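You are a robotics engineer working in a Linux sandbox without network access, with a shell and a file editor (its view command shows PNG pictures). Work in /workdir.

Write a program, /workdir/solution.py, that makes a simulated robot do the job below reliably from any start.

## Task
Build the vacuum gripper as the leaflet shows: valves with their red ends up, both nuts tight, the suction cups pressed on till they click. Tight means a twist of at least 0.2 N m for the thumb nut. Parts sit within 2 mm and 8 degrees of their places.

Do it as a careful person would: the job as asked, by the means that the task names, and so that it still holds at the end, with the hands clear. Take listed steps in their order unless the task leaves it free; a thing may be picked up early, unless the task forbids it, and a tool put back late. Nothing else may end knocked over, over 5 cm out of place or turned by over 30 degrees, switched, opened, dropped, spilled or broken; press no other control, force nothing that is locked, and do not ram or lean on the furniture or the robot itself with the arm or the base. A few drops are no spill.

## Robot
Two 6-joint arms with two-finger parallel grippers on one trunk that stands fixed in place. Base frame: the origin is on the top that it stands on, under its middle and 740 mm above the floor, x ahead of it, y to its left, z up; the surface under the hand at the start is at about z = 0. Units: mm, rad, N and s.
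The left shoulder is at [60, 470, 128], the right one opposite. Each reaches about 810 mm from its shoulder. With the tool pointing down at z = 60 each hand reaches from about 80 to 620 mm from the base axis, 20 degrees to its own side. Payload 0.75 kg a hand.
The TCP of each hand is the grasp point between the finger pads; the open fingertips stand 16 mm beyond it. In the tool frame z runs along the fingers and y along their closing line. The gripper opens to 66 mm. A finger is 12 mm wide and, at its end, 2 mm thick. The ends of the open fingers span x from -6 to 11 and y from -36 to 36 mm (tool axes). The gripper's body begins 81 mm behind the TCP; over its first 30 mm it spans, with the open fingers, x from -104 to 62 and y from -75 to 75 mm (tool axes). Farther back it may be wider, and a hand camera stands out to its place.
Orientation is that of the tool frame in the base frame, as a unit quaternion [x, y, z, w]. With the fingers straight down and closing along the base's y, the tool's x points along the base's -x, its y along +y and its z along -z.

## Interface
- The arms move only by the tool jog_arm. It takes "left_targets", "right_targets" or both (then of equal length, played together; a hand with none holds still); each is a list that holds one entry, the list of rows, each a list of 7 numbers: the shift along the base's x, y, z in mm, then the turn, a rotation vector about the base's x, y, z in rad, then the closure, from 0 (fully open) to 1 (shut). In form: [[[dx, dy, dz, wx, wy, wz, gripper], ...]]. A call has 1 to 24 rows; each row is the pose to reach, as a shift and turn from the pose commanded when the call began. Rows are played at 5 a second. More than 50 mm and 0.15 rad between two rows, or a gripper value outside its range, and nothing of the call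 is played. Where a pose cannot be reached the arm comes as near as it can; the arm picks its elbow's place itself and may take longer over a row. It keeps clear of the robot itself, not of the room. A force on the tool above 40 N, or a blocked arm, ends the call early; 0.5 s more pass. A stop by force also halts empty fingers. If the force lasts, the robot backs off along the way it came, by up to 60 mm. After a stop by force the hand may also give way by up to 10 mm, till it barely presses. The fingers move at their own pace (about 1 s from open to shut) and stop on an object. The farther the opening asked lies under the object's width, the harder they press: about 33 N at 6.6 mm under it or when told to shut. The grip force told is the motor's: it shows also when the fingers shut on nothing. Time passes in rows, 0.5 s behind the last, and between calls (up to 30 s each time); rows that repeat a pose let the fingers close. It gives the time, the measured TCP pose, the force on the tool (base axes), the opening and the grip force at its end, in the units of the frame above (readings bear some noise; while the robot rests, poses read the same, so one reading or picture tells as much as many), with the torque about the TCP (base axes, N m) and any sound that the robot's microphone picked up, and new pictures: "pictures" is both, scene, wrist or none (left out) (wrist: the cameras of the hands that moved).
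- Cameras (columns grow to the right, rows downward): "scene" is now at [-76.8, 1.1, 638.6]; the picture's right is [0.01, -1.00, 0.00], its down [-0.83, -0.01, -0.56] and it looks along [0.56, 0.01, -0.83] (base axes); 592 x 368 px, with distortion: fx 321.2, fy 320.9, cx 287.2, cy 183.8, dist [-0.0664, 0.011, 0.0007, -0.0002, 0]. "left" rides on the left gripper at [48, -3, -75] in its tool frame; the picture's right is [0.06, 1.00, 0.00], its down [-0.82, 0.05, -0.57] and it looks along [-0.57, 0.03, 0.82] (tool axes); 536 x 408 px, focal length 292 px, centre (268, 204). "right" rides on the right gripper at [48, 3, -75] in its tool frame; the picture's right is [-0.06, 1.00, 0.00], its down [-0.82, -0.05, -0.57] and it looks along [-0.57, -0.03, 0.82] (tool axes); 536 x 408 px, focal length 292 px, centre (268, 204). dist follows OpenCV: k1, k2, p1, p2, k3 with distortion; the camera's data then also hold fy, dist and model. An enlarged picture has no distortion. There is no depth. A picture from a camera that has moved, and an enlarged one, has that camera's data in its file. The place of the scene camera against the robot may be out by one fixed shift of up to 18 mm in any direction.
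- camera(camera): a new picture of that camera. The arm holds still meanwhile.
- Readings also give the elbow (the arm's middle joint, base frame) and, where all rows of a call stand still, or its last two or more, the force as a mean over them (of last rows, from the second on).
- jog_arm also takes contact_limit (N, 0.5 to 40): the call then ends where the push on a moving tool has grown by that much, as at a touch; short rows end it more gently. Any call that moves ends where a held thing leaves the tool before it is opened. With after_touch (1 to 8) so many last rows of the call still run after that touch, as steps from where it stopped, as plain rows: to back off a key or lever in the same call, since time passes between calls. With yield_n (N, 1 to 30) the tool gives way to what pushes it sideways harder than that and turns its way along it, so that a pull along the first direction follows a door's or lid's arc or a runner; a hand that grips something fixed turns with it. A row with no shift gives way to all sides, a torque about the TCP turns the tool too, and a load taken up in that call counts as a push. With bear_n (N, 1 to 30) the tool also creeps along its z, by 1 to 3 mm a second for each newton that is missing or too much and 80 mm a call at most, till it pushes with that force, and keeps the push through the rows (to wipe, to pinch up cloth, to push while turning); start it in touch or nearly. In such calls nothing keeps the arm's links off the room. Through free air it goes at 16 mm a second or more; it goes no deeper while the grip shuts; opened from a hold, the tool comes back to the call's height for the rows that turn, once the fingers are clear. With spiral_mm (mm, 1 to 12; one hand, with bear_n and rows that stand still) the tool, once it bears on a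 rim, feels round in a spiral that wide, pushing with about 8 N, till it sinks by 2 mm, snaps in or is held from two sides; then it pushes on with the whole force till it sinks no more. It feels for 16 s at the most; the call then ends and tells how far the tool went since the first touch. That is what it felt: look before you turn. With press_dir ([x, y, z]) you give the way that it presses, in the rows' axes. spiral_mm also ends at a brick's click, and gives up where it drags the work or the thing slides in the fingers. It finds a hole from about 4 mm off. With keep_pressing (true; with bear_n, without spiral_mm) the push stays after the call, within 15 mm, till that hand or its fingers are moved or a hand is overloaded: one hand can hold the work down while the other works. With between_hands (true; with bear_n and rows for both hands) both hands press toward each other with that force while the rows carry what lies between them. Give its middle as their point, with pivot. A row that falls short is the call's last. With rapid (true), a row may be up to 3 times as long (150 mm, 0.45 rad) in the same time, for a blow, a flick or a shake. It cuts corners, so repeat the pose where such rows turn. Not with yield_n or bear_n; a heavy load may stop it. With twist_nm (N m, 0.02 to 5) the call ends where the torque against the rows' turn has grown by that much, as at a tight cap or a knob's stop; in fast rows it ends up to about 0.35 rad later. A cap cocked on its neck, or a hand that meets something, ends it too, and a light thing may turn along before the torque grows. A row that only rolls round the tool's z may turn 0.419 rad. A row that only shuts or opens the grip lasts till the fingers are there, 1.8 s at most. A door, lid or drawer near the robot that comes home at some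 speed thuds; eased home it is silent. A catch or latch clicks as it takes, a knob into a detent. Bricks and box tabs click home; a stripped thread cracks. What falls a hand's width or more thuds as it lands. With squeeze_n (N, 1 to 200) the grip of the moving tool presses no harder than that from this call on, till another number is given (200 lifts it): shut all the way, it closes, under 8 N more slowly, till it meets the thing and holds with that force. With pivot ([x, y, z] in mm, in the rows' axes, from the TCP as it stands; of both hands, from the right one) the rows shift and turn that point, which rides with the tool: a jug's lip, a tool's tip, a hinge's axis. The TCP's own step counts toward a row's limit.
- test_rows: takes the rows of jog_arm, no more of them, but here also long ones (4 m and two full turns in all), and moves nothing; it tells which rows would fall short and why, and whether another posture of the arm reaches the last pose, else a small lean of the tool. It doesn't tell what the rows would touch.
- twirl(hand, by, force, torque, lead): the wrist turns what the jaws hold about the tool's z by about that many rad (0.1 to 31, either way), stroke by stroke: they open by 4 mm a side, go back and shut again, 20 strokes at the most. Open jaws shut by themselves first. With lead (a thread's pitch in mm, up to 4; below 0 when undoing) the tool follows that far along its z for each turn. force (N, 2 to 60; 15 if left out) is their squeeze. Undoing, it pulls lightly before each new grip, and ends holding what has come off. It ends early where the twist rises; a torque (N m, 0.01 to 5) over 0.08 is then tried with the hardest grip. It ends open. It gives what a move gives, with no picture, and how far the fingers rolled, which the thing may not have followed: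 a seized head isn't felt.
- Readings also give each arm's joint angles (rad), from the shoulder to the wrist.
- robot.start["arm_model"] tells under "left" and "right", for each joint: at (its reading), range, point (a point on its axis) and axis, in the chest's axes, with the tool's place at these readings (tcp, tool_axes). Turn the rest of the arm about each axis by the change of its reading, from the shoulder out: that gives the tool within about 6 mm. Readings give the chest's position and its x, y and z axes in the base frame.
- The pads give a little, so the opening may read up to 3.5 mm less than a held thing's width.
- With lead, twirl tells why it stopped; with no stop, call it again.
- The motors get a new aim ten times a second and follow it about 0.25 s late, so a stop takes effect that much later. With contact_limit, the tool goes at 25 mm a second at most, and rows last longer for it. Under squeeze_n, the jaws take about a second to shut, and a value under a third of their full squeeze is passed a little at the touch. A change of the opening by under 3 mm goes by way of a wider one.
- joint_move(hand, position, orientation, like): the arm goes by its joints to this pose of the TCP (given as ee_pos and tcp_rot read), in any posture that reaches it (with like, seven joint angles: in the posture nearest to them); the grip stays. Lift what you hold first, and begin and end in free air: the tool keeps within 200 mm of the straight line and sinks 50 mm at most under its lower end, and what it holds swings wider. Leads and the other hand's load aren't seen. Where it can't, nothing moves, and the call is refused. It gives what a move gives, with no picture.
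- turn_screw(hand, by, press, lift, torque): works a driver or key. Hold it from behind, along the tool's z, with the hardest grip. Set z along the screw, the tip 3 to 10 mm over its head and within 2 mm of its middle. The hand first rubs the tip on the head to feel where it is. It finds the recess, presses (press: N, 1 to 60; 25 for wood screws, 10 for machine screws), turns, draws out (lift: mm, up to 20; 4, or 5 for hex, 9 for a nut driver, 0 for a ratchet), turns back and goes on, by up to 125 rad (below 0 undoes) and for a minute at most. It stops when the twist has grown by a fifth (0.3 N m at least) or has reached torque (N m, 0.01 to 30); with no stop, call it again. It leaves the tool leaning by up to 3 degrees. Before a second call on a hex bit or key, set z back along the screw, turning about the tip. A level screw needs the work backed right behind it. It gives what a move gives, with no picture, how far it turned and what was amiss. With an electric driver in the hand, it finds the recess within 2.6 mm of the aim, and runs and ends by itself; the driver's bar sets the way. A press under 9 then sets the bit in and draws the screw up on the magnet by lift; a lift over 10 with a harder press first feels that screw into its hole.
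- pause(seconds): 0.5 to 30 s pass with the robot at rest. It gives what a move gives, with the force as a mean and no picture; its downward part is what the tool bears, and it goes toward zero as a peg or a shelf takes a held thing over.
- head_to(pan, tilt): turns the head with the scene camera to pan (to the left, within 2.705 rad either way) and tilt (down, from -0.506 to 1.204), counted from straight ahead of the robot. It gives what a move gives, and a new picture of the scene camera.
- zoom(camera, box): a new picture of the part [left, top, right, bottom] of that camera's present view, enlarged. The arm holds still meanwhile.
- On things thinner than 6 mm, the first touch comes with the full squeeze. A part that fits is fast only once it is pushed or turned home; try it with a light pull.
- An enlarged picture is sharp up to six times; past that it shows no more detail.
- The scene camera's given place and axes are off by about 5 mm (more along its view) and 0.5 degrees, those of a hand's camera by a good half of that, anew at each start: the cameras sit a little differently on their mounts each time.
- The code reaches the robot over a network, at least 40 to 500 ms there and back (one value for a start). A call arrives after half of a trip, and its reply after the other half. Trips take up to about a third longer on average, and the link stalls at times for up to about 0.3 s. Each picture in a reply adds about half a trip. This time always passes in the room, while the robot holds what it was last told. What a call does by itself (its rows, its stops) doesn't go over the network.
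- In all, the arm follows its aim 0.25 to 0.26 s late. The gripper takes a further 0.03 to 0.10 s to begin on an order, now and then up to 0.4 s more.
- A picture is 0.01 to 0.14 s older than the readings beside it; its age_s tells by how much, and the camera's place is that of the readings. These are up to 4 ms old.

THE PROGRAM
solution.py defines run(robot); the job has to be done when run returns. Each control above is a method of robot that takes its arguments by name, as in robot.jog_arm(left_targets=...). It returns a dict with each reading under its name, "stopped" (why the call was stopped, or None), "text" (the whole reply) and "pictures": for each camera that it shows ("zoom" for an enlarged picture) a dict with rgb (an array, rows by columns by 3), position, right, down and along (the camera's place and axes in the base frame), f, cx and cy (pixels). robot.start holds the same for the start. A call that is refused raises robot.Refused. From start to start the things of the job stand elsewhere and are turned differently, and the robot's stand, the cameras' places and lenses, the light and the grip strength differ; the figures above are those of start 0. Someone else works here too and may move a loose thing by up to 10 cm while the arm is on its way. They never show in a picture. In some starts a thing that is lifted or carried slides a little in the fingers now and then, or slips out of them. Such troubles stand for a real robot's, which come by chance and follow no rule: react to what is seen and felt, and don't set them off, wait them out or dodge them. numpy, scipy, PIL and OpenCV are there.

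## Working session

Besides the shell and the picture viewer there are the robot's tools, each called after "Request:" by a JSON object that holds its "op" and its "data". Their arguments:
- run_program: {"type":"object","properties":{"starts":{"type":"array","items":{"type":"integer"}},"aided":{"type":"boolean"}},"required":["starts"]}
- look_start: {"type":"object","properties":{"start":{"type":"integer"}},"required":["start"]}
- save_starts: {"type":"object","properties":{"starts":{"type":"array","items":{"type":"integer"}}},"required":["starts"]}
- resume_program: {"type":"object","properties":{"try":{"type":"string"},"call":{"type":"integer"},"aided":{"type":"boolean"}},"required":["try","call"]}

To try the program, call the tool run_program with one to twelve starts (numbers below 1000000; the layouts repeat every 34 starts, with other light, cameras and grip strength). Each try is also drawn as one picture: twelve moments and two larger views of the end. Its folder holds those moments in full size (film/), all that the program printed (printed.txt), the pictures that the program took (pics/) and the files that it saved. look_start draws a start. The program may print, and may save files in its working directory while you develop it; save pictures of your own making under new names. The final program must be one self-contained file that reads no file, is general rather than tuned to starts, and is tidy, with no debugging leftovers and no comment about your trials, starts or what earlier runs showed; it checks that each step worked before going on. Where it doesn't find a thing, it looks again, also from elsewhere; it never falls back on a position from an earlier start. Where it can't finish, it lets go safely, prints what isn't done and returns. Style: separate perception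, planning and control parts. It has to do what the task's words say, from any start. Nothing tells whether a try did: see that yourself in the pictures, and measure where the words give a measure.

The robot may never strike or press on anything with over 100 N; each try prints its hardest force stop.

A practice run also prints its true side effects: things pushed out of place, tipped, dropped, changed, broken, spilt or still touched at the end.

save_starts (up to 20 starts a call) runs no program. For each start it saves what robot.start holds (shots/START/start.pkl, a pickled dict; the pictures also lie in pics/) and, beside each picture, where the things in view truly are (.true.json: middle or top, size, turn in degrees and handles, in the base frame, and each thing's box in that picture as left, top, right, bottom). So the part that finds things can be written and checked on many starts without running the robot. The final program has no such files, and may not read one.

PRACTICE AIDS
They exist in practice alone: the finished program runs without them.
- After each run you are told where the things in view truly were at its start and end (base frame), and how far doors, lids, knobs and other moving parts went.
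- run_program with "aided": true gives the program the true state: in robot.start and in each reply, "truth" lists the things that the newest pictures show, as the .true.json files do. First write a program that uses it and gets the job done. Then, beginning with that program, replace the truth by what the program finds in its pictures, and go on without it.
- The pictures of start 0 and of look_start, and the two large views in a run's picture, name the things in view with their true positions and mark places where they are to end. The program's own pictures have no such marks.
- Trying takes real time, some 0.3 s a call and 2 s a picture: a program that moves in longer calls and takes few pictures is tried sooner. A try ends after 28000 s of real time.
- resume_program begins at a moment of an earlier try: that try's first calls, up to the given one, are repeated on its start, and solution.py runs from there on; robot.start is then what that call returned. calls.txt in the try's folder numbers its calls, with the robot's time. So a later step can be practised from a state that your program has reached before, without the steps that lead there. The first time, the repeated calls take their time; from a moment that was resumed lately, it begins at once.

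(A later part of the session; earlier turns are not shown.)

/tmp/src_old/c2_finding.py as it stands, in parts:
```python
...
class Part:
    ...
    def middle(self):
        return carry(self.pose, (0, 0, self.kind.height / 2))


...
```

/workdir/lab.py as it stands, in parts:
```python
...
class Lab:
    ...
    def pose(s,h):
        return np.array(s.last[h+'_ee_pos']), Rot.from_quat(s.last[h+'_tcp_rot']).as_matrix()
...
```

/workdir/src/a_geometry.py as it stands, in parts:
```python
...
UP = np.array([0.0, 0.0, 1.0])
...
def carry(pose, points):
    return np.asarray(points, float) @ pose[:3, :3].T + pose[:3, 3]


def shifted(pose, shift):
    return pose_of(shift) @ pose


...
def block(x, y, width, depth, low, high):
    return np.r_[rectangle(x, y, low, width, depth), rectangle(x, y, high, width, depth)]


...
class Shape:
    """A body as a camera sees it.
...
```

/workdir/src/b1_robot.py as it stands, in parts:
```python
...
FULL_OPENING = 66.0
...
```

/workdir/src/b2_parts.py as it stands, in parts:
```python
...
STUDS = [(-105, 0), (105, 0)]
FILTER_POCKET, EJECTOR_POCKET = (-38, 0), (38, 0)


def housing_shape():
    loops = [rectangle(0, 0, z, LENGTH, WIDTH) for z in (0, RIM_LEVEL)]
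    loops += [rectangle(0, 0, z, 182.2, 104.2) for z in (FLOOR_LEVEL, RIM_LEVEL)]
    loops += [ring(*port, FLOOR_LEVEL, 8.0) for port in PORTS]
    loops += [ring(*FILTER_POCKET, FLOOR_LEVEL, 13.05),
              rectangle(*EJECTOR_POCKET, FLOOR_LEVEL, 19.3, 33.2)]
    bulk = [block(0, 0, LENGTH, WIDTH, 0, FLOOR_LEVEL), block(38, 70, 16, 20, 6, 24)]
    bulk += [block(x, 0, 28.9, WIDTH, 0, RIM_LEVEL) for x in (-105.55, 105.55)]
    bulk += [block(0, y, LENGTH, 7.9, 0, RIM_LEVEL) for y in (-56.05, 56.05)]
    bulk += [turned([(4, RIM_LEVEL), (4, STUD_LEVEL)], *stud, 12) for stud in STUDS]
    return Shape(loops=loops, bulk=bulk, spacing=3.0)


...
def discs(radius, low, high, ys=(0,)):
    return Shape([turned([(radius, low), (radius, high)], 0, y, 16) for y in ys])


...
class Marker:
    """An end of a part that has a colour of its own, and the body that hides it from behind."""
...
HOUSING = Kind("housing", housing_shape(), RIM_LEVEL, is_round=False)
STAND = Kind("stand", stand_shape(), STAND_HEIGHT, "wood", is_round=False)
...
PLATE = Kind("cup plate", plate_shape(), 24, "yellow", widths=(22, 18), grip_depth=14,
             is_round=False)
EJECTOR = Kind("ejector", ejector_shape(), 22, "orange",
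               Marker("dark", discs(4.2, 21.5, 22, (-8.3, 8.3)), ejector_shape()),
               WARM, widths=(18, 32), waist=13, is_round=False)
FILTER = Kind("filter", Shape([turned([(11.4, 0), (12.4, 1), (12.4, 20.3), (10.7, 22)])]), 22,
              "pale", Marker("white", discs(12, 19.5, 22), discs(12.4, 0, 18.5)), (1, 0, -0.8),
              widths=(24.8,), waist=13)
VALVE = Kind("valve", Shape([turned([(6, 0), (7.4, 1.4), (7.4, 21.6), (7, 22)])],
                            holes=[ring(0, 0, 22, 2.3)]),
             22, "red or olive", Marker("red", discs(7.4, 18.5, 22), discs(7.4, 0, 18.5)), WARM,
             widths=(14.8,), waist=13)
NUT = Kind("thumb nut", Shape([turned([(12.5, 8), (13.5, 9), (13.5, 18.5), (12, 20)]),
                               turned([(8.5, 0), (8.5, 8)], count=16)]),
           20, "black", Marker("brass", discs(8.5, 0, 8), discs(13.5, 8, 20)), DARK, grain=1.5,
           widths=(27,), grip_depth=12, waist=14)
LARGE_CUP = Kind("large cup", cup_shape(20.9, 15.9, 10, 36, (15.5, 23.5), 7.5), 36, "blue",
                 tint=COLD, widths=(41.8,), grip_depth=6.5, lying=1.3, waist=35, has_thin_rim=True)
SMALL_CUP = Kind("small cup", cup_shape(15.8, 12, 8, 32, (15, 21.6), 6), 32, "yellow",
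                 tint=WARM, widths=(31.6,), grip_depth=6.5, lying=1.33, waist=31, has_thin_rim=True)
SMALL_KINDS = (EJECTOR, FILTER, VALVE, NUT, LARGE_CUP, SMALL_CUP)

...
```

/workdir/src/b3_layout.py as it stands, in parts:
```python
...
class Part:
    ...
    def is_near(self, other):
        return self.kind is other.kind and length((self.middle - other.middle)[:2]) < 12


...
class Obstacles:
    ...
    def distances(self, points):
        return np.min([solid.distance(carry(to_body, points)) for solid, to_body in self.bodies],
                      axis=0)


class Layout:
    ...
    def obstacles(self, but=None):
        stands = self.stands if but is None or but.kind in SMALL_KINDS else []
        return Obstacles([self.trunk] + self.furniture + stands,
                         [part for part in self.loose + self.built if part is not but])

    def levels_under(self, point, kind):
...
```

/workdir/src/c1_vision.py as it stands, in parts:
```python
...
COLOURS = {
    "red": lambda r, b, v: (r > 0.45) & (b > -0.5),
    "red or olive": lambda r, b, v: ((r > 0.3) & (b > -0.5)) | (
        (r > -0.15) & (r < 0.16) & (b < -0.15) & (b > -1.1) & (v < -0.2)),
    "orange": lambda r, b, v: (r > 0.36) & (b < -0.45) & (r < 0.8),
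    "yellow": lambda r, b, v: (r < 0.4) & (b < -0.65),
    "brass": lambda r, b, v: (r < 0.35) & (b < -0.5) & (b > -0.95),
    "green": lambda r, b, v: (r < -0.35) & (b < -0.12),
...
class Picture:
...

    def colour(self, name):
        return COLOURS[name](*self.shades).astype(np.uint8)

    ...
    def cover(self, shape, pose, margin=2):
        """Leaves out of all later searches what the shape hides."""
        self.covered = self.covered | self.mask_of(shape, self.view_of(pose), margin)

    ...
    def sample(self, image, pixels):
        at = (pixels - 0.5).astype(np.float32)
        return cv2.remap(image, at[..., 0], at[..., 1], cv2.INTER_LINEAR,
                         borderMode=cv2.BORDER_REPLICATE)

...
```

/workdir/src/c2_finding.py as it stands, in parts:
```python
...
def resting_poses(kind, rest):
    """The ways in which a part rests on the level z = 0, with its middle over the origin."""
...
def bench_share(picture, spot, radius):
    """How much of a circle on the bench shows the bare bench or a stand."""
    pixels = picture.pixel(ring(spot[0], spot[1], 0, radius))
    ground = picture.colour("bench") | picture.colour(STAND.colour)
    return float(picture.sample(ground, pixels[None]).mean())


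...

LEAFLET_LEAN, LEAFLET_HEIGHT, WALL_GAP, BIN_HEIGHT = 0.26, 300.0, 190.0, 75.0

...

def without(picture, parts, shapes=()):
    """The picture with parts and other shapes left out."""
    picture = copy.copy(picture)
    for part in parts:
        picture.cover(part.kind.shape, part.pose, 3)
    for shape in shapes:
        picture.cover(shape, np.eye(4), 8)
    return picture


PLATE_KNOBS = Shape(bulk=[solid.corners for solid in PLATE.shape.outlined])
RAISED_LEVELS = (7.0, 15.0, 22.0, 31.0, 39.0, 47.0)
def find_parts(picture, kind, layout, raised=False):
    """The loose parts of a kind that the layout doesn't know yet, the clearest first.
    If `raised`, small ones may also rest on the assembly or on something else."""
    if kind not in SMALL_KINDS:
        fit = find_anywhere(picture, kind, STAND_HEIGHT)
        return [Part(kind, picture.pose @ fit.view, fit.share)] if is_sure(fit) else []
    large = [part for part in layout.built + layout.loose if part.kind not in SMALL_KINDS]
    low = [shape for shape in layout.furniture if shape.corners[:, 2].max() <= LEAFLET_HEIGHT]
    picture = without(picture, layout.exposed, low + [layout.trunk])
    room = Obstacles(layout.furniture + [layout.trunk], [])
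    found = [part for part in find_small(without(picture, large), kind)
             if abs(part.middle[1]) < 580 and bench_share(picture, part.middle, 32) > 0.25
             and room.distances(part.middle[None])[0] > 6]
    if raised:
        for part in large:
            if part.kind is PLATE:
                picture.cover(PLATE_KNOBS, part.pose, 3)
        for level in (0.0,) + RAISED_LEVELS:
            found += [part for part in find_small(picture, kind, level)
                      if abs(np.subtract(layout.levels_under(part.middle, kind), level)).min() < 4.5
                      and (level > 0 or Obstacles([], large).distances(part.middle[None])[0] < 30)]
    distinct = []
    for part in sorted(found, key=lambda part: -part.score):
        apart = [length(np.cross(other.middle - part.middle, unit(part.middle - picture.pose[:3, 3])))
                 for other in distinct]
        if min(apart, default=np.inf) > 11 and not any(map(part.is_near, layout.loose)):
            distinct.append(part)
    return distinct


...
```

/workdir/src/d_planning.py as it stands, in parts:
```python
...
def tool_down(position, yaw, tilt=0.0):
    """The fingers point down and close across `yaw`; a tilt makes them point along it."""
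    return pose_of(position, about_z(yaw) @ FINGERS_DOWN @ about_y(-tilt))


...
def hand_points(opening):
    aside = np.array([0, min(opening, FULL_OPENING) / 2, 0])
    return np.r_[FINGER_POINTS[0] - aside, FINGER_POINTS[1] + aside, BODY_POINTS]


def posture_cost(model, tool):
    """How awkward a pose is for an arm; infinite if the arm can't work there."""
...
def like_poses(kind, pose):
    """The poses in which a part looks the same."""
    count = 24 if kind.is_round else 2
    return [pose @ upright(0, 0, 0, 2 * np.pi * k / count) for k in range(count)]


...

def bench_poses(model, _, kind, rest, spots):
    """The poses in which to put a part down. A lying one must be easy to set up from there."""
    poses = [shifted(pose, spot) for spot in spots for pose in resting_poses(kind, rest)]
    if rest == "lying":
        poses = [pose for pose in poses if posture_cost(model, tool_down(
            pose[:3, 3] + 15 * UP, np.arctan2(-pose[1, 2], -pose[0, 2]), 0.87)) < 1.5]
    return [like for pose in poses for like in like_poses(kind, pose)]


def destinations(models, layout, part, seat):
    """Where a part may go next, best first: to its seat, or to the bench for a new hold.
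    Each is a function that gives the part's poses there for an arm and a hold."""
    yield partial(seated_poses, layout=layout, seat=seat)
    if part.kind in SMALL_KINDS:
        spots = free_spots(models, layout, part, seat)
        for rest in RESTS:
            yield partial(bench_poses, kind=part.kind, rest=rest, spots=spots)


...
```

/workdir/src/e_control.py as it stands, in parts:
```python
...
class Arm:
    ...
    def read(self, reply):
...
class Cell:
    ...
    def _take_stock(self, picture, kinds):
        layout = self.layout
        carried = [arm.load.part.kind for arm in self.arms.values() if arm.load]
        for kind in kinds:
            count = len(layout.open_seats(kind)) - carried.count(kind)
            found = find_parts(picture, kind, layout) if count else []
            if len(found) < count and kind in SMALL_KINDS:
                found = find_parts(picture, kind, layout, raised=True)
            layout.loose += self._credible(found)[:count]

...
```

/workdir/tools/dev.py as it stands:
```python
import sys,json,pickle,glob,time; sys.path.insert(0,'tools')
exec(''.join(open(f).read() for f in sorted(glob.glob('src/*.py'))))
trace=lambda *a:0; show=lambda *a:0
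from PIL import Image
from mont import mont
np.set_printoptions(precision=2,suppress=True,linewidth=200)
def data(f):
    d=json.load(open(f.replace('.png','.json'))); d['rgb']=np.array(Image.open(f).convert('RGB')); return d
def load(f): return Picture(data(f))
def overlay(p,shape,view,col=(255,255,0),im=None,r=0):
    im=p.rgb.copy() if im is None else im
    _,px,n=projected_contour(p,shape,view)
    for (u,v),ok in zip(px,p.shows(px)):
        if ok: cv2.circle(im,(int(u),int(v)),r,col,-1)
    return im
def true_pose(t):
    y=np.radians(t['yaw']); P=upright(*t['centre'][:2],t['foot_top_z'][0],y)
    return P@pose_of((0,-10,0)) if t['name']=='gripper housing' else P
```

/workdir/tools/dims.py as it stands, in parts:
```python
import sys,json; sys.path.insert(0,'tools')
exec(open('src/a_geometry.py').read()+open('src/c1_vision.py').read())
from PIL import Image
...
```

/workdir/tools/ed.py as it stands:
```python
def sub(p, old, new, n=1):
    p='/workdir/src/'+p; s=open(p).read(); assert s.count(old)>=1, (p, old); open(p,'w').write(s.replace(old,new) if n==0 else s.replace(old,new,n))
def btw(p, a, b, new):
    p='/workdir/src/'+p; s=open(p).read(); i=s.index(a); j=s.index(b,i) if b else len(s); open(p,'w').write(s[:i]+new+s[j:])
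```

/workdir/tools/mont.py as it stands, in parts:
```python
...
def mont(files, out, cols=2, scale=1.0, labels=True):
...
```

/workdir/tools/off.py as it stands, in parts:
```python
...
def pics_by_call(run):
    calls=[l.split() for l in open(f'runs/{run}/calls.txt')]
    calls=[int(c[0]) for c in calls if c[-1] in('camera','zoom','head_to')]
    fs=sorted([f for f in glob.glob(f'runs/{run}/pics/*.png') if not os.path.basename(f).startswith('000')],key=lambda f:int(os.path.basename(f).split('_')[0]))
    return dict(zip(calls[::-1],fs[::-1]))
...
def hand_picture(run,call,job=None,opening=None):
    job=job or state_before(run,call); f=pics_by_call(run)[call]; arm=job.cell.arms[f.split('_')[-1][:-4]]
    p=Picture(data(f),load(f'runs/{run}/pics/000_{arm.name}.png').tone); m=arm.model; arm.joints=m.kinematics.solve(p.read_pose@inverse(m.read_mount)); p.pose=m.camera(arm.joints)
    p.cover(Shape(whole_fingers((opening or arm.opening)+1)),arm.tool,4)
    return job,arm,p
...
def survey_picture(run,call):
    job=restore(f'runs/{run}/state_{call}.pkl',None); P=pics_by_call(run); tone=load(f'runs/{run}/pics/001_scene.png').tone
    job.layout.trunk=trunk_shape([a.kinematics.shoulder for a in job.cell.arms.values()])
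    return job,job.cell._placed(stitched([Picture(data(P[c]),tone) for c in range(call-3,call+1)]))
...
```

```bash
cd /workdir && cat tools/mont.py; python - <<'E'
exec(open('tools/off.py').read())
P=pics_by_call('026_start4'); print({k:os.path.basename(v) for k,v in P.items() if 140<k<265})
P=pics_by_call('026_start10'); print({k:os.path.basename(v) for k,v in P.items() if 182<k<280})
E
```

```text
import sys, numpy as np
from PIL import Image, ImageDraw
def mont(files, out, cols=2, scale=1.0, labels=True):
    ims=[Image.open(f).convert('RGB') if isinstance(f,str) else Image.fromarray(f) for f in files]
    if scale!=1: ims=[i.resize((int(i.width*scale),int(i.height*scale)),Image.LANCZOS) for i in ims]
    w=max(i.width for i in ims); h=max(i.height for i in ims)
    rows=(len(ims)+cols-1)//cols
    M=Image.new('RGB',(w*cols,h*rows))
    d=ImageDraw.Draw(M)
    for k,i in enumerate(ims):
        M.paste(i,((k%cols)*w,(k//cols)*h))
        if labels and isinstance(files[k],str):
            p=files[k].split('/')
            d.text(((k%cols)*w+3,(k//cols)*h+3),(p[-3] if len(p)>2 else '')+' '+p[-1],fill=(255,255,0))
    M.save(out)
if __name__=='__main__':
    mont(sys.argv[4:], sys.argv[1], int(sys.argv[2]), float(sys.argv[3]))
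{264: '301_right.png', 262: '299_zoom.png', 261: '298_zoom.png', 260: '297_zoom.png', 259: '296_zoom.png', 257: '294_left.png', 254: '290_right.png', 251: '287_left.png', 249: '285_left.png', 246: '282_left.png', 242: '277_right.png', 240: '275_right.png', 237: '272_right.png', 234: '268_right.png', 231: '265_left.png', 228: '261_right.png', 225: '258_left.png', 222: '255_right.png', 220: '252_right.png', 218: '250_right.png', 216: '248_right.png', 214: '246_right.png', 211: '242_left.png', 203: '234_left.png', 195: '225_left.png', 193: '223_left.png', 179: '208_left.png', 177: '206_left.png', 170: '198_left.png', 168: '196_left.png', 160: '187_left.png', 153: '180_left.png', 151: '177_zoom.png', 150: '176_zoom.png', 149: '175_zoom.png', 148: '174_zoom.png', 144: '169_left.png'}
{278: '320_right.png', 276: '318_zoom.png', 275: '317_zoom.png', 274: '316_zoom.png', 273: '315_zoom.png', 271: '313_right.png', 268: '309_left.png', 265: '306_right.png', 262: '303_left.png', 258: '298_right.png', 254: '294_left.png', 251: '290_right.png', 249: '288_right.png', 247: '286_right.png', 245: '284_right.png', 242: '281_left.png', 239: '277_right.png', 237: '275_zoom.png', 236: '274_zoom.png', 235: '273_zoom.png', 234: '272_zoom.png', 232: '270_left.png', 229: '266_right.png', 218: '254_left.png', 208: '243_left.png', 206: '241_left.png', 204: '239_zoom.png', 203: '238_zoom.png', 202: '237_zoom.png', 201: '236_zoom.png', 199: '233_right.png', 196: '230_left.png', 194: '228_left.png', 191: '224_right.png', 189: '222_right.png', 186: '219_left.png', 184: '216_left.png'}
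```

```bash
cd /workdir && r=runs/026_start4/pics; python tools/mont.py v/a.png 3 1 $r/169_left.png $r/242_left.png $r/246_right.png $r/248_right.png $r/187_left.png $r/223_left.png; python tools/mont.py v/b.png 1 1 runs/026_start4/o_0262_survey.jpg
```

```text
(no output)
```

View /workdir/v/a.png

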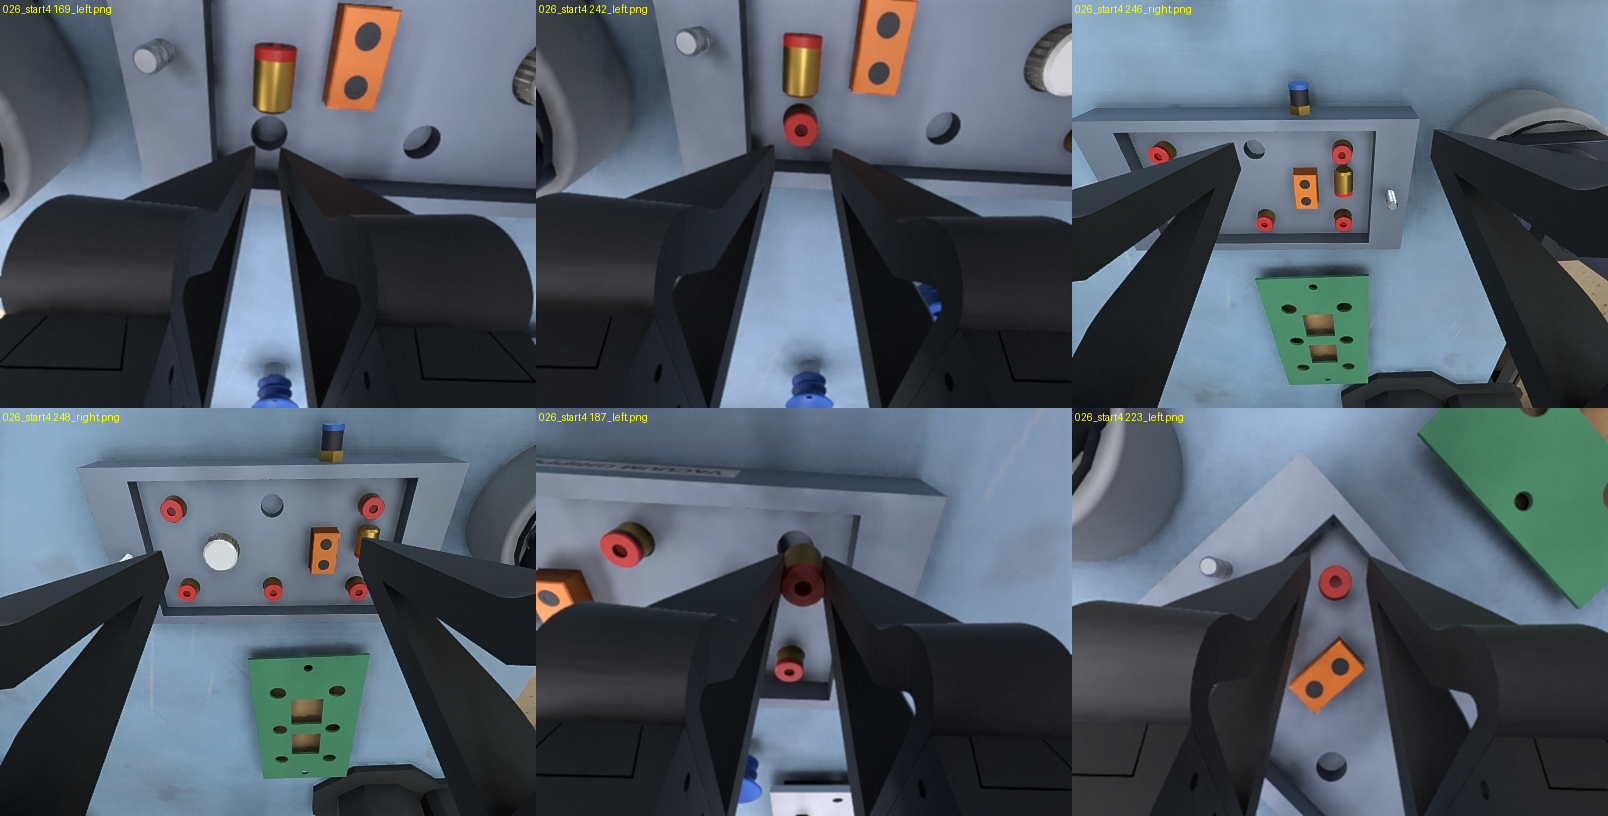

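View /workdir/v/b.png

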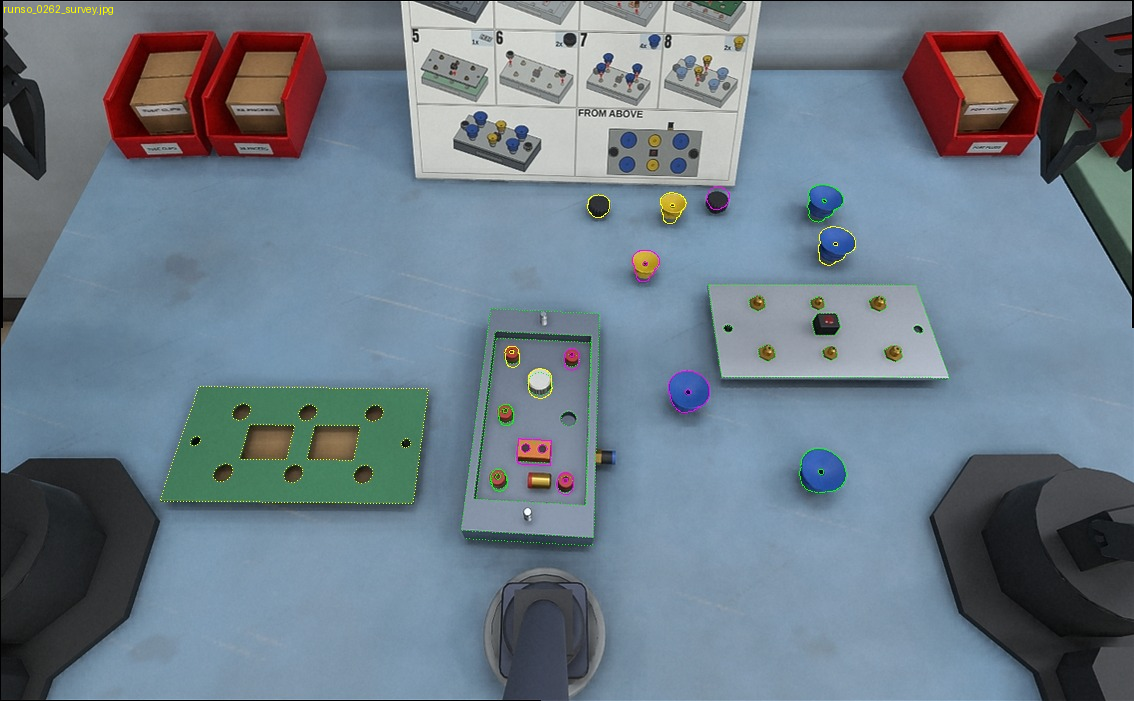

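```bash
cd /workdir && r=runs/026_start10/pics; python tools/mont.py v/a.png 3 1 $r/233_right.png $r/241_left.png $r/254_left.png $r/266_right.png $r/270_left.png $r/313_right.png; python - <<'E'
exec(open('tools/off.py').read())
def stats(p,box):
    x0,y0,x1,y1=box
    r,b,v=(s[y0:y1,x0:x1] for s in p.shades)
    print('r',r.mean(0)[::2]); print('b',b.mean(0)[::2]); print('v',v.mean(0)[::2])
job,arm,p=hand_picture('026_start4',211)
stats(p,(245,60,290,90))
job,p=survey_picture('026_start4',262)
r,b,v=(s[470:492,534:546] for s in p.shades)
print('r',r.mean(1)); print('b',b.mean(1)); print('v',v.mean(1))
E
```

```text
r [-0.06  0.03  0.2   0.23  0.21  0.2   0.21  0.21  0.21  0.2   0.16  0.14  0.18  0.21  0.22  0.23  0.28  0.35  0.36  0.18 -0.01 -0.07 -0.07]
b [ 0.07 -0.1  -0.7  -0.87 -0.79 -0.76 -0.8  -0.82 -0.82 -0.77 -0.66 -0.64 -0.73 -0.79 -0.79 -0.79 -0.81 -0.8  -0.55 -0.11  0.07  0.1   0.1 ]
v [-0.44 -1.09 -1.19 -0.81 -0.37 -0.12 -0.11 -0.14 -0.1   0.02  0.2   0.2  -0.03 -0.26 -0.37 -0.41 -0.45 -0.48 -0.54 -0.56 -0.47 -0.4  -0.37]
r [-0.05 -0.    0.1   0.24  0.32  0.3   0.23  0.15  0.11  0.11  0.14  0.18  0.2   0.21  0.22  0.24  0.24  0.17  0.07 -0.   -0.05 -0.07]
b [ 0.09  0.06 -0.03 -0.25 -0.58 -0.79 -0.82 -0.67 -0.56 -0.57 -0.66 -0.74 -0.78 -0.78 -0.83 -0.94 -0.93 -0.55 -0.19 -0.01  0.06  0.09]
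v [-0.16 -0.22 -0.34 -0.43 -0.41 -0.33 -0.2   0.05  0.28  0.34  0.27  0.18  0.07 -0.08 -0.31 -0.64 -0.95 -1.05 -0.91 -0.73 -0.55 -0.46]
```

View /workdir/v/a.png

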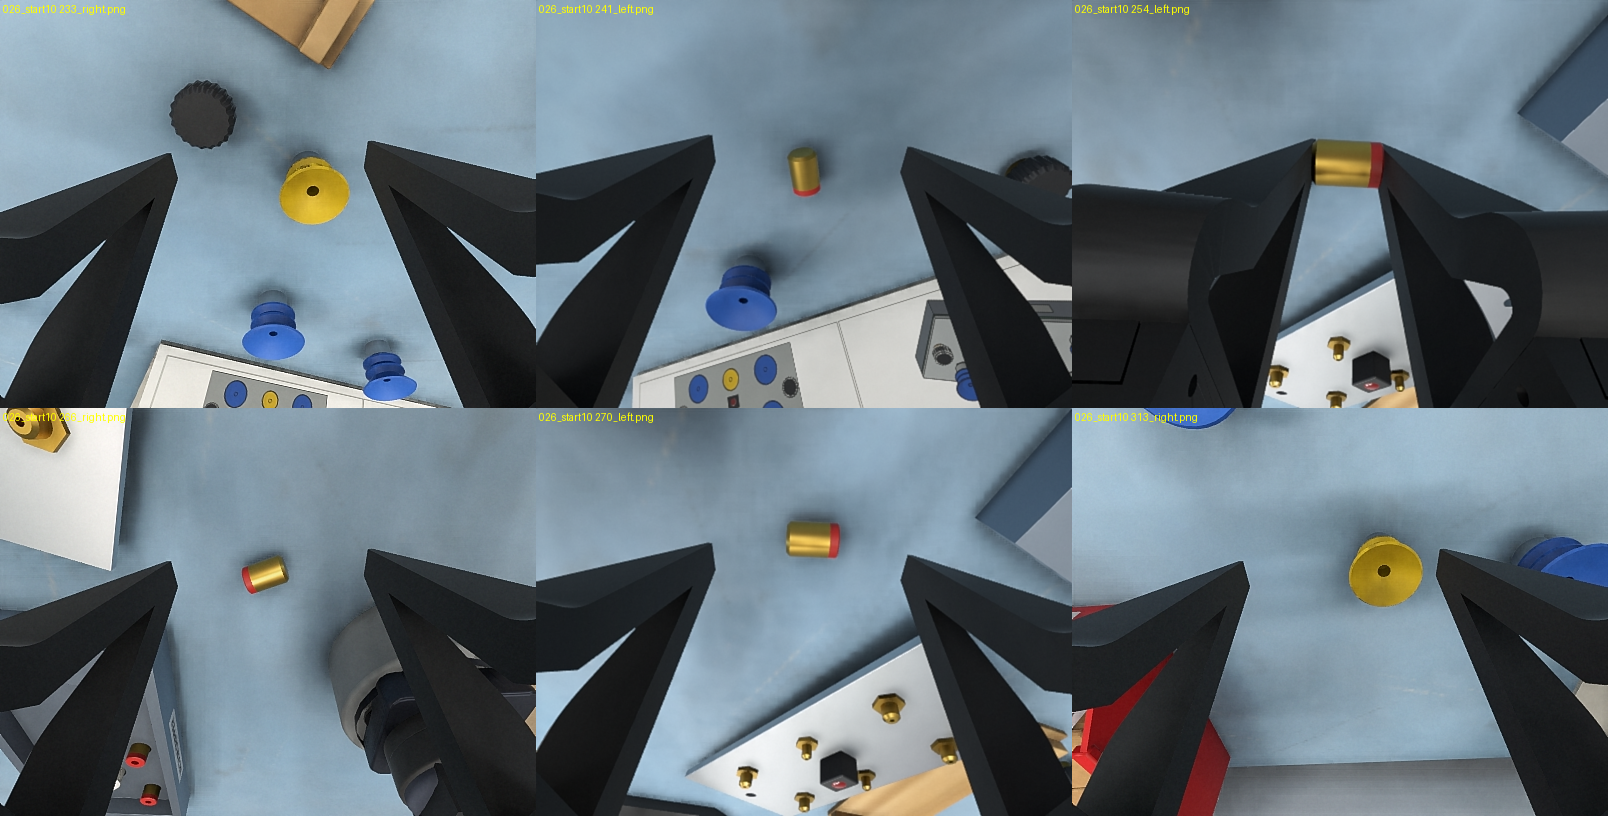

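```bash
cd /workdir && for r in runs/023_start* runs/026_start*; do echo "== $r $(tail -1 $r/log.txt | cut -c1-90)"; grep -h "LOST\|SETBACK" $r/log.txt | sed 's/^ *//; s/the commanded pose.*measured one//' | cut -c1-150 | head -4; done
```

```text
== runs/023_start0  863.9 #535 END [] cpu 35.54
424.2 #282 SETBACK a thumb nut isn't where it was seen []
== runs/023_start1  820.8 #518 END [] cpu 25.6
331.9 #211 SETBACK the left arm was stopped: stopped in row 1 (left hand): the held thing left the tool;  []
331.9 #211 LOST gasket [290.89 255.71  57.2 ]
== runs/023_start2  605.0 #374 END ['thumb nut', 'thumb nut', 'large cup', 'large cup', 'large cup', 'large c
466.7 #309 SETBACK a thumb nut isn't where it was seen []
485.1 #318 SETBACK a thumb nut isn't where it was seen []
504.0 #327 SETBACK a thumb nut isn't where it was seen []
522.4 #336 SETBACK a thumb nut isn't where it was seen []
== runs/023_start3  760.4 #524 END [] cpu 29.08
200.7 #137 SETBACK a valve isn't where it was seen []
== runs/023_start4 1398.3 #755 END ['thumb nut', 'large cup', 'large cup', 'large cup', 'large cup', 'small c
286.6 #205 SETBACK the left arm was stopped: stopped in row 2 (left hand): the held thing left the tool;  []
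286.6 #205 LOST gasket [175.15 244.29  63.64]
436.4 #321 SETBACK the fingers don't get hold of a thumb nut []
457.0 #331 SETBACK a thumb nut isn't where it was seen []
== runs/023_start6 1282.4 #582 END ['thumb nut', 'large cup', 'large cup', 'large cup', 'large cup', 'small c
118.1 #54 SETBACK a filter isn't where it was seen []
131.0 #61 SETBACK a filter isn't where it was seen []
144.6 #68 SETBACK a filter isn't where it was seen []
480.6 #269 SETBACK a thumb nut isn't where it was seen []
== runs/023_start7  902.0 #562 END [] cpu 50.92
315.9 #189 SETBACK no hand can take the gasket where it is []
320.6 #194 SETBACK no hand can take the gasket where it is []
320.6 #198 SETBACK no hand can take the gasket where it is []
320.6 #202 SETBACK no hand can take the gasket where it is []
== runs/023_start8  845.6 #556 END [] cpu 34.15
372.2 #252 SETBACK the right arm was stopped: stopped in row 13 (right hand): the held thing left the tool;  []
372.2 #252 LOST cup plate [ 275.9  -194.44  112.73]
== runs/026_start10 1004.4 #488 END ['valve', 'gasket', 'cup plate', 'thumb nut', 'thumb nut', 'large cup', 'l
163.1 #94 SETBACK the left arm was stopped: stopped in row 10 (left hand): the held thing left the tool;  [('check valve', [448.0, 85.0, 8.0], 90)]
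163.1 #94 LOST valve [351.51  63.47  91.53]
329.0 #199 SETBACK a valve isn't where it was seen [('check valve', [448.0, 85.0, 8.0], 90)]
392.4 #232 SETBACK a valve isn't where it was seen [('check valve', [88.0, -72.0, 8.0], 90)]
== runs/026_start11  279.1 #117 END ['ejector', 'filter', 'valve', 'valve', 'valve', 'valve', 'valve', 'valve'
161.7 #67 SETBACK a ejector isn't where it was seen []
188.1 #74 SETBACK no hand can take the ejector where it is []
202.6 #81 SETBACK no hand can take the ejector where it is []
216.8 #88 SETBACK no hand can take the ejector where it is []
== runs/026_start12  657.5 #397 END ['thumb nut', 'thumb nut', 'large cup', 'large cup', 'large cup', 'large c
422.9 #283 SETBACK a nut hasn't gone down its stud []
463.0 #305 SETBACK the assembly isn't where it was []
467.3 #306 SETBACK the right arm was stopped: stopped in row 15 (right hand): the held thing left the tool;  []
467.3 #306 LOST thumb nut [ 219.01 -160.93  158.26]
== runs/026_start13  756.4 #526 END [] cpu 29.8
== runs/026_start14  870.0 #551 END [] cpu 39.16
204.7 #121 SETBACK a valve isn't where it was seen []
== runs/026_start15  765.0 #512 END [] cpu 31.68
== runs/026_start16  900.5 #519 END [] cpu 27.06
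== runs/026_start2  842.4 #522 END [] cpu 30.26
== runs/026_start4  990.0 #538 END ['valve', 'gasket', 'cup plate', 'thumb nut', 'thumb nut', 'large cup', 'l
215.9 #145 SETBACK the left arm was stopped: stopped in row 2 (left hand): the held thing left the tool;  [('check valve', [133.0, 6.0, 24.0], 90)]
215.9 #145 LOST valve [128.78 -20.2   56.25]
406.4 #257 SETBACK a valve is nowhere to be seen [('check valve', [132.0, 6.0, 24.0], 90)]
445.8 #278 SETBACK a valve isn't where it was seen [('check valve', [132.0, 6.0, 24.0], 90)]
== runs/026_start5  988.9 #527 END [] cpu 29.77
== runs/026_start6  940.8 #507 END [] cpu 26.95
== runs/026_start9  455.8 #316 END ['tightening a nut', 'thumb nut', 'thumb nut', 'large cup', 'large cup', '
448.2 #286 SETBACK row 1 steps farther than a row can; nothing moved []
455.8 #292 SETBACK there is no room to turn a nut []
455.8 #296 SETBACK there is no room to turn a nut []
455.8 #300 SETBACK there is no room to turn a nut []
```

```bash
cd /workdir
python - <<'E'
exec(open('tools/ed.py').read())
# colour
sub('c1_vision.py','''    "red or olive": lambda r, b, v: ((r > 0.3) & (b > -0.5)) | (
        (r > -0.15) & (r < 0.16) & (b < -0.15) & (b > -1.1) & (v < -0.2)),
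''','''    "olive": lambda r, b, v: (r > -0.15) & (r < 0.16) & (b < -0.15) & (b > -1.1) & (v < -0.2),
''')
sub('c1_vision.py','''    "red": lambda r, b, v: (r > 0.45) & (b > -0.5),
''','''    "red": lambda r, b, v: (r > 0.45) & (b > -0.5),
    "reddish": lambda r, b, v: (r > 0.3) & (b > -0.5),
''')
sub('c1_vision.py','''    "brass": lambda r, b, v: (r < 0.35) & (b < -0.5) & (b > -0.95),''','''    "brass": lambda r, b, v: (r < 0.38) & (b < -0.5) & (b > -0.98),''')
sub('c1_vision.py','''    def colour(self, name):
        return COLOURS[name](*self.shades).astype(np.uint8)''','''    def colour(self, names):
        """Where the picture has one of the colours, which are set apart by commas."""
        return np.any([COLOURS[name](*self.shades) for name in names.split(", ")],
                      axis=0).astype(np.uint8)''')
sub('b2_parts.py','''22, "red or olive", Marker("red", discs(7.4, 18.5, 22), discs(7.4, 0, 18.5)), WARM,
             widths=(14.8,), waist=13)''','''22, "reddish, brass, olive", Marker("red", discs(7.4, 18.5, 22), discs(7.4, 0, 18.5)),
             WARM, widths=(14.8,), waist=13)''')
sub('b2_parts.py','SMALL_KINDS = (EJECTOR, FILTER, VALVE, NUT, LARGE_CUP, SMALL_CUP)','''CUPS = (LARGE_CUP, SMALL_CUP)
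SMALL_KINDS = (*CUPS, EJECTOR, NUT, FILTER, VALVE)      # the easiest to tell apart first''')
sub('c2_finding.py','''    ground = picture.colour("bench") | picture.colour(STAND.colour)
    return float(picture.sample(ground, pixels[None]).mean())''','''    return float(picture.sample(picture.colour("bench, wood"), pixels[None]).mean())''')
sub('c2_finding.py','0.26, 300.0, 190.0, 75.0','0.26, 300.0, 225.0, 75.0')
sub('c2_finding.py','''    low = [shape for shape in layout.furniture if shape.corners[:, 2].max() <= LEAFLET_HEIGHT]
    picture = without(picture, layout.exposed, low + [layout.trunk])
''','''    others = [part for part in layout.loose
              if part.kind in SMALL_KINDS and part.kind is not kind and part.score > 0.65]
    picture = without(picture, layout.exposed + others,
                      [shape for shape in layout.furniture if is_in_the_way(shape, picture)]
                      + [layout.trunk])
''')
sub('c2_finding.py','''def without(picture, parts''','''def is_in_the_way(shape, picture):
    """Whether a piece of furniture may hide parts or be taken for them: a bin, or the leaflet's
    printed side."""
    height = shape.corners[:, 2].max()
    if BIN_HEIGHT < height <= LEAFLET_HEIGHT:
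        return picture.pose[0, 3] < shape.corners[:, 0].mean()
    return height <= BIN_HEIGHT


def without(picture, parts''')
E
python - <<'E'
exec(open('/workdir/tools/off.py').read())
trace=lambda *a:0
ims=[]
for run,call in (('026_start4',262),('026_start10',204),('026_start10',237)):
    job,p=survey_picture(run,call); L=job.layout
    L.loose=[q for q in L.loose if q.kind not in SMALL_KINDS]
    job.cell.mistaken=[]
    t=time.time(); job.cell._take_stock(p,SMALL_KINDS)
    print(run,[(q.kind.name[:3],q.rest,round(q.score,2),q.middle.round().tolist()) for q in L.loose if q.kind is VALVE],time.time()-t)
    L.loose=[q for q in L.loose if q.kind is not VALVE]
    print('  all',[(q.rest,round(q.score,2),q.middle.round().tolist()) for q in find_parts(p,VALVE,L,True)])
    im=p.rgb.copy(); im[p.colour(VALVE.colour)>0]=(255,0,255); ims.append(im[100:620,100:1000])
for run,call in (('026_start4',211),('026_start4',214),('026_start10',229),('026_start10',232),('026_start10',199),('026_start10',271)):
    job,arm,p=hand_picture(run,call,opening=66 if call!=211 else 21); L=job.layout; L.loose=[q for q in L.loose if q.kind is not VALVE]
    print(run,call,[(q.rest,round(q.score,2),q.middle.round().tolist()) for q in find_parts(p,VALVE,L,True)])
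mont(ims[:2],'v/a.png',2)
E
```

```text
026_start4 [('val', 'lying', 0.77, [131.0, 7.0, 22.0])] 2.3876445293426514
  all [('lying', 0.77, [131.0, 7.0, 22.0])]
026_start10 [('val', 'lying', 0.75, [449.0, 84.0, 7.0])] 0.56243896484375
  all [('lying', 0.75, [449.0, 84.0, 7.0])]
026_start10 [('val', 'lying', 0.77, [89.0, -72.0, 7.0])] 0.559654951095581
  all [('lying', 0.77, [89.0, -72.0, 7.0])]
026_start4 211 [('upright', 0.9, [132.0, -20.0, 18.0]), ('lying', 0.83, [131.0, 6.0, 22.0])]
026_start4 214 [('lying', 0.8, [131.0, 9.0, 22.0])]
026_start10 229 [('lying', 0.8, [89.0, -71.0, 7.0])]
026_start10 232 [('lying', 0.89, [90.0, -71.0, 7.0])]
026_start10 199 []
026_start10 271 []
```

View /workdir/v/a.png

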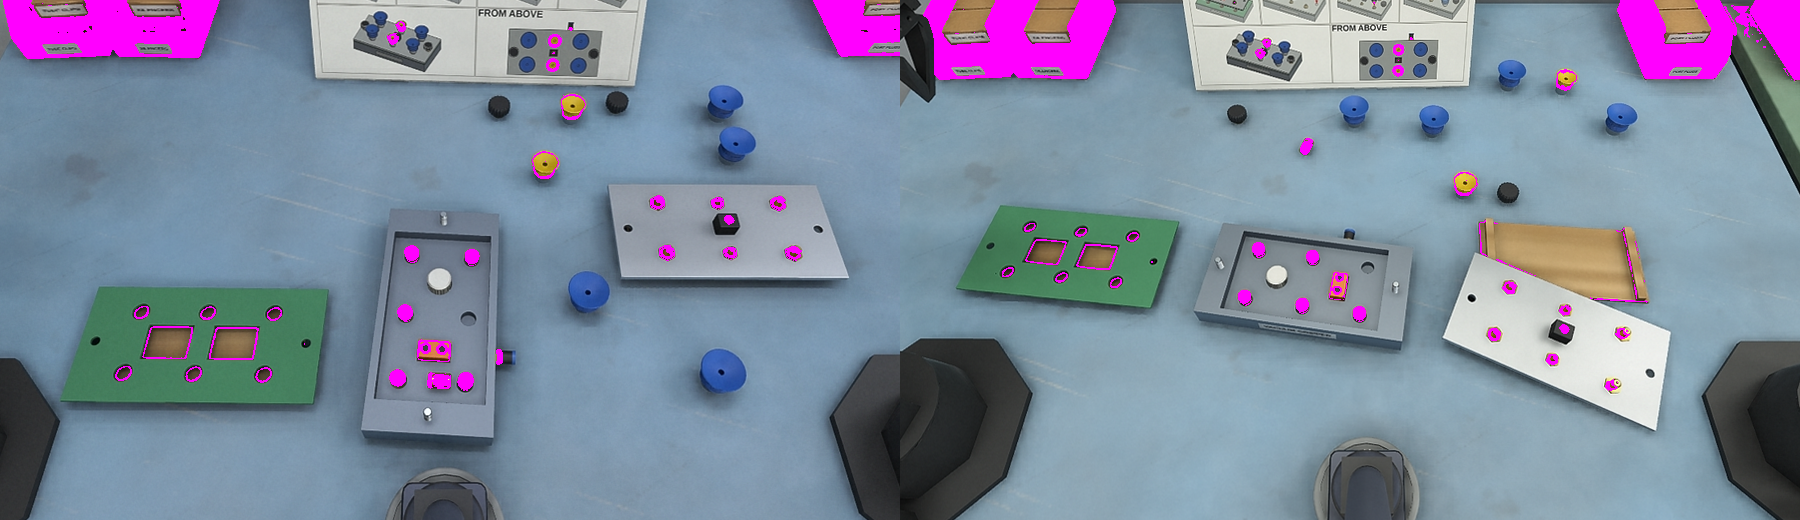

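```bash
cd /workdir && python - <<'E'
exec(open('tools/ed.py').read())
# knobs of the large parts
sub('c2_finding.py','PLATE_KNOBS = Shape(bulk=[solid.corners for solid in PLATE.shape.outlined])','''KNOBS = {PLATE: Shape(bulk=[solid.corners for solid in PLATE.shape.outlined]),
         HOUSING: Shape(bulk=[AIR_FITTING])}''')
sub('c2_finding.py','''            if part.kind is PLATE:
                picture.cover(PLATE_KNOBS, part.pose, 3)''','''            if part.kind in KNOBS:
                picture.cover(KNOBS[part.kind], part.pose, 3)''')
sub('b2_parts.py','FILTER_POCKET, EJECTOR_POCKET = (-38, 0), (38, 0)\n','FILTER_POCKET, EJECTOR_POCKET = (-38, 0), (38, 0)\nAIR_FITTING = block(38, 70, 16, 20, 6, 24)\n')
sub('b2_parts.py','FLOOR_LEVEL), block(38, 70, 16, 20, 6, 24)]','FLOOR_LEVEL), AIR_FITTING]')
sub('e_control.py','''            if len(found) < count and kind in SMALL_KINDS:''','''            if kind in SMALL_KINDS and sum(part.score > 0.62 for part in found) < count:''')
# obstacles: leave out by place as well
sub('b3_layout.py','''                         [part for part in self.loose + self.built if part is not but])''','''                         [part for part in self.loose + self.built
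                          if but is None or not part.is_near(but)])''')
# lying poses must leave room for the next hold
btw('d_planning.py','def bench_poses','def destinations','''def is_easy_to_raise(model, pose, obstacles):
    """Whether the hand can come at a lying part slantwise from its top end."""
    tool = tool_down(pose[:3, 3] + 15 * UP, np.arctan2(-pose[1, 2], -pose[0, 2]), 0.87)
    return (posture_cost(model, tool) < 1.5
            and obstacles.distances(carry(tool, hand_points(FULL_OPENING))).min() > 12)


def bench_poses(model, _, kind, rest, spots, obstacles):
    """The poses in which to put a part down. A lying one must be easy to set up from there."""
    poses = [shifted(pose, spot) for spot in spots for pose in resting_poses(kind, rest)]
    if rest == "lying":
        poses = [pose for pose in poses if is_easy_to_raise(model, pose, obstacles)]
    return [like for pose in poses for like in like_poses(kind, pose)]


''')
sub('d_planning.py','yield partial(bench_poses, kind=part.kind, rest=rest, spots=spots)','yield partial(bench_poses, kind=part.kind, rest=rest, spots=spots,\n                          obstacles=layout.obstacles(part))')
E
grep -n "targets(model" src/d_planning.py
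```

```text
246:                    model, pickup.hold, targets(model, pickup.hold), RELEASE_GAP, obstacles,
296:            _, target = best_stance(models[arm], hold, targets(models[arm], hold), RELEASE_GAP,
```

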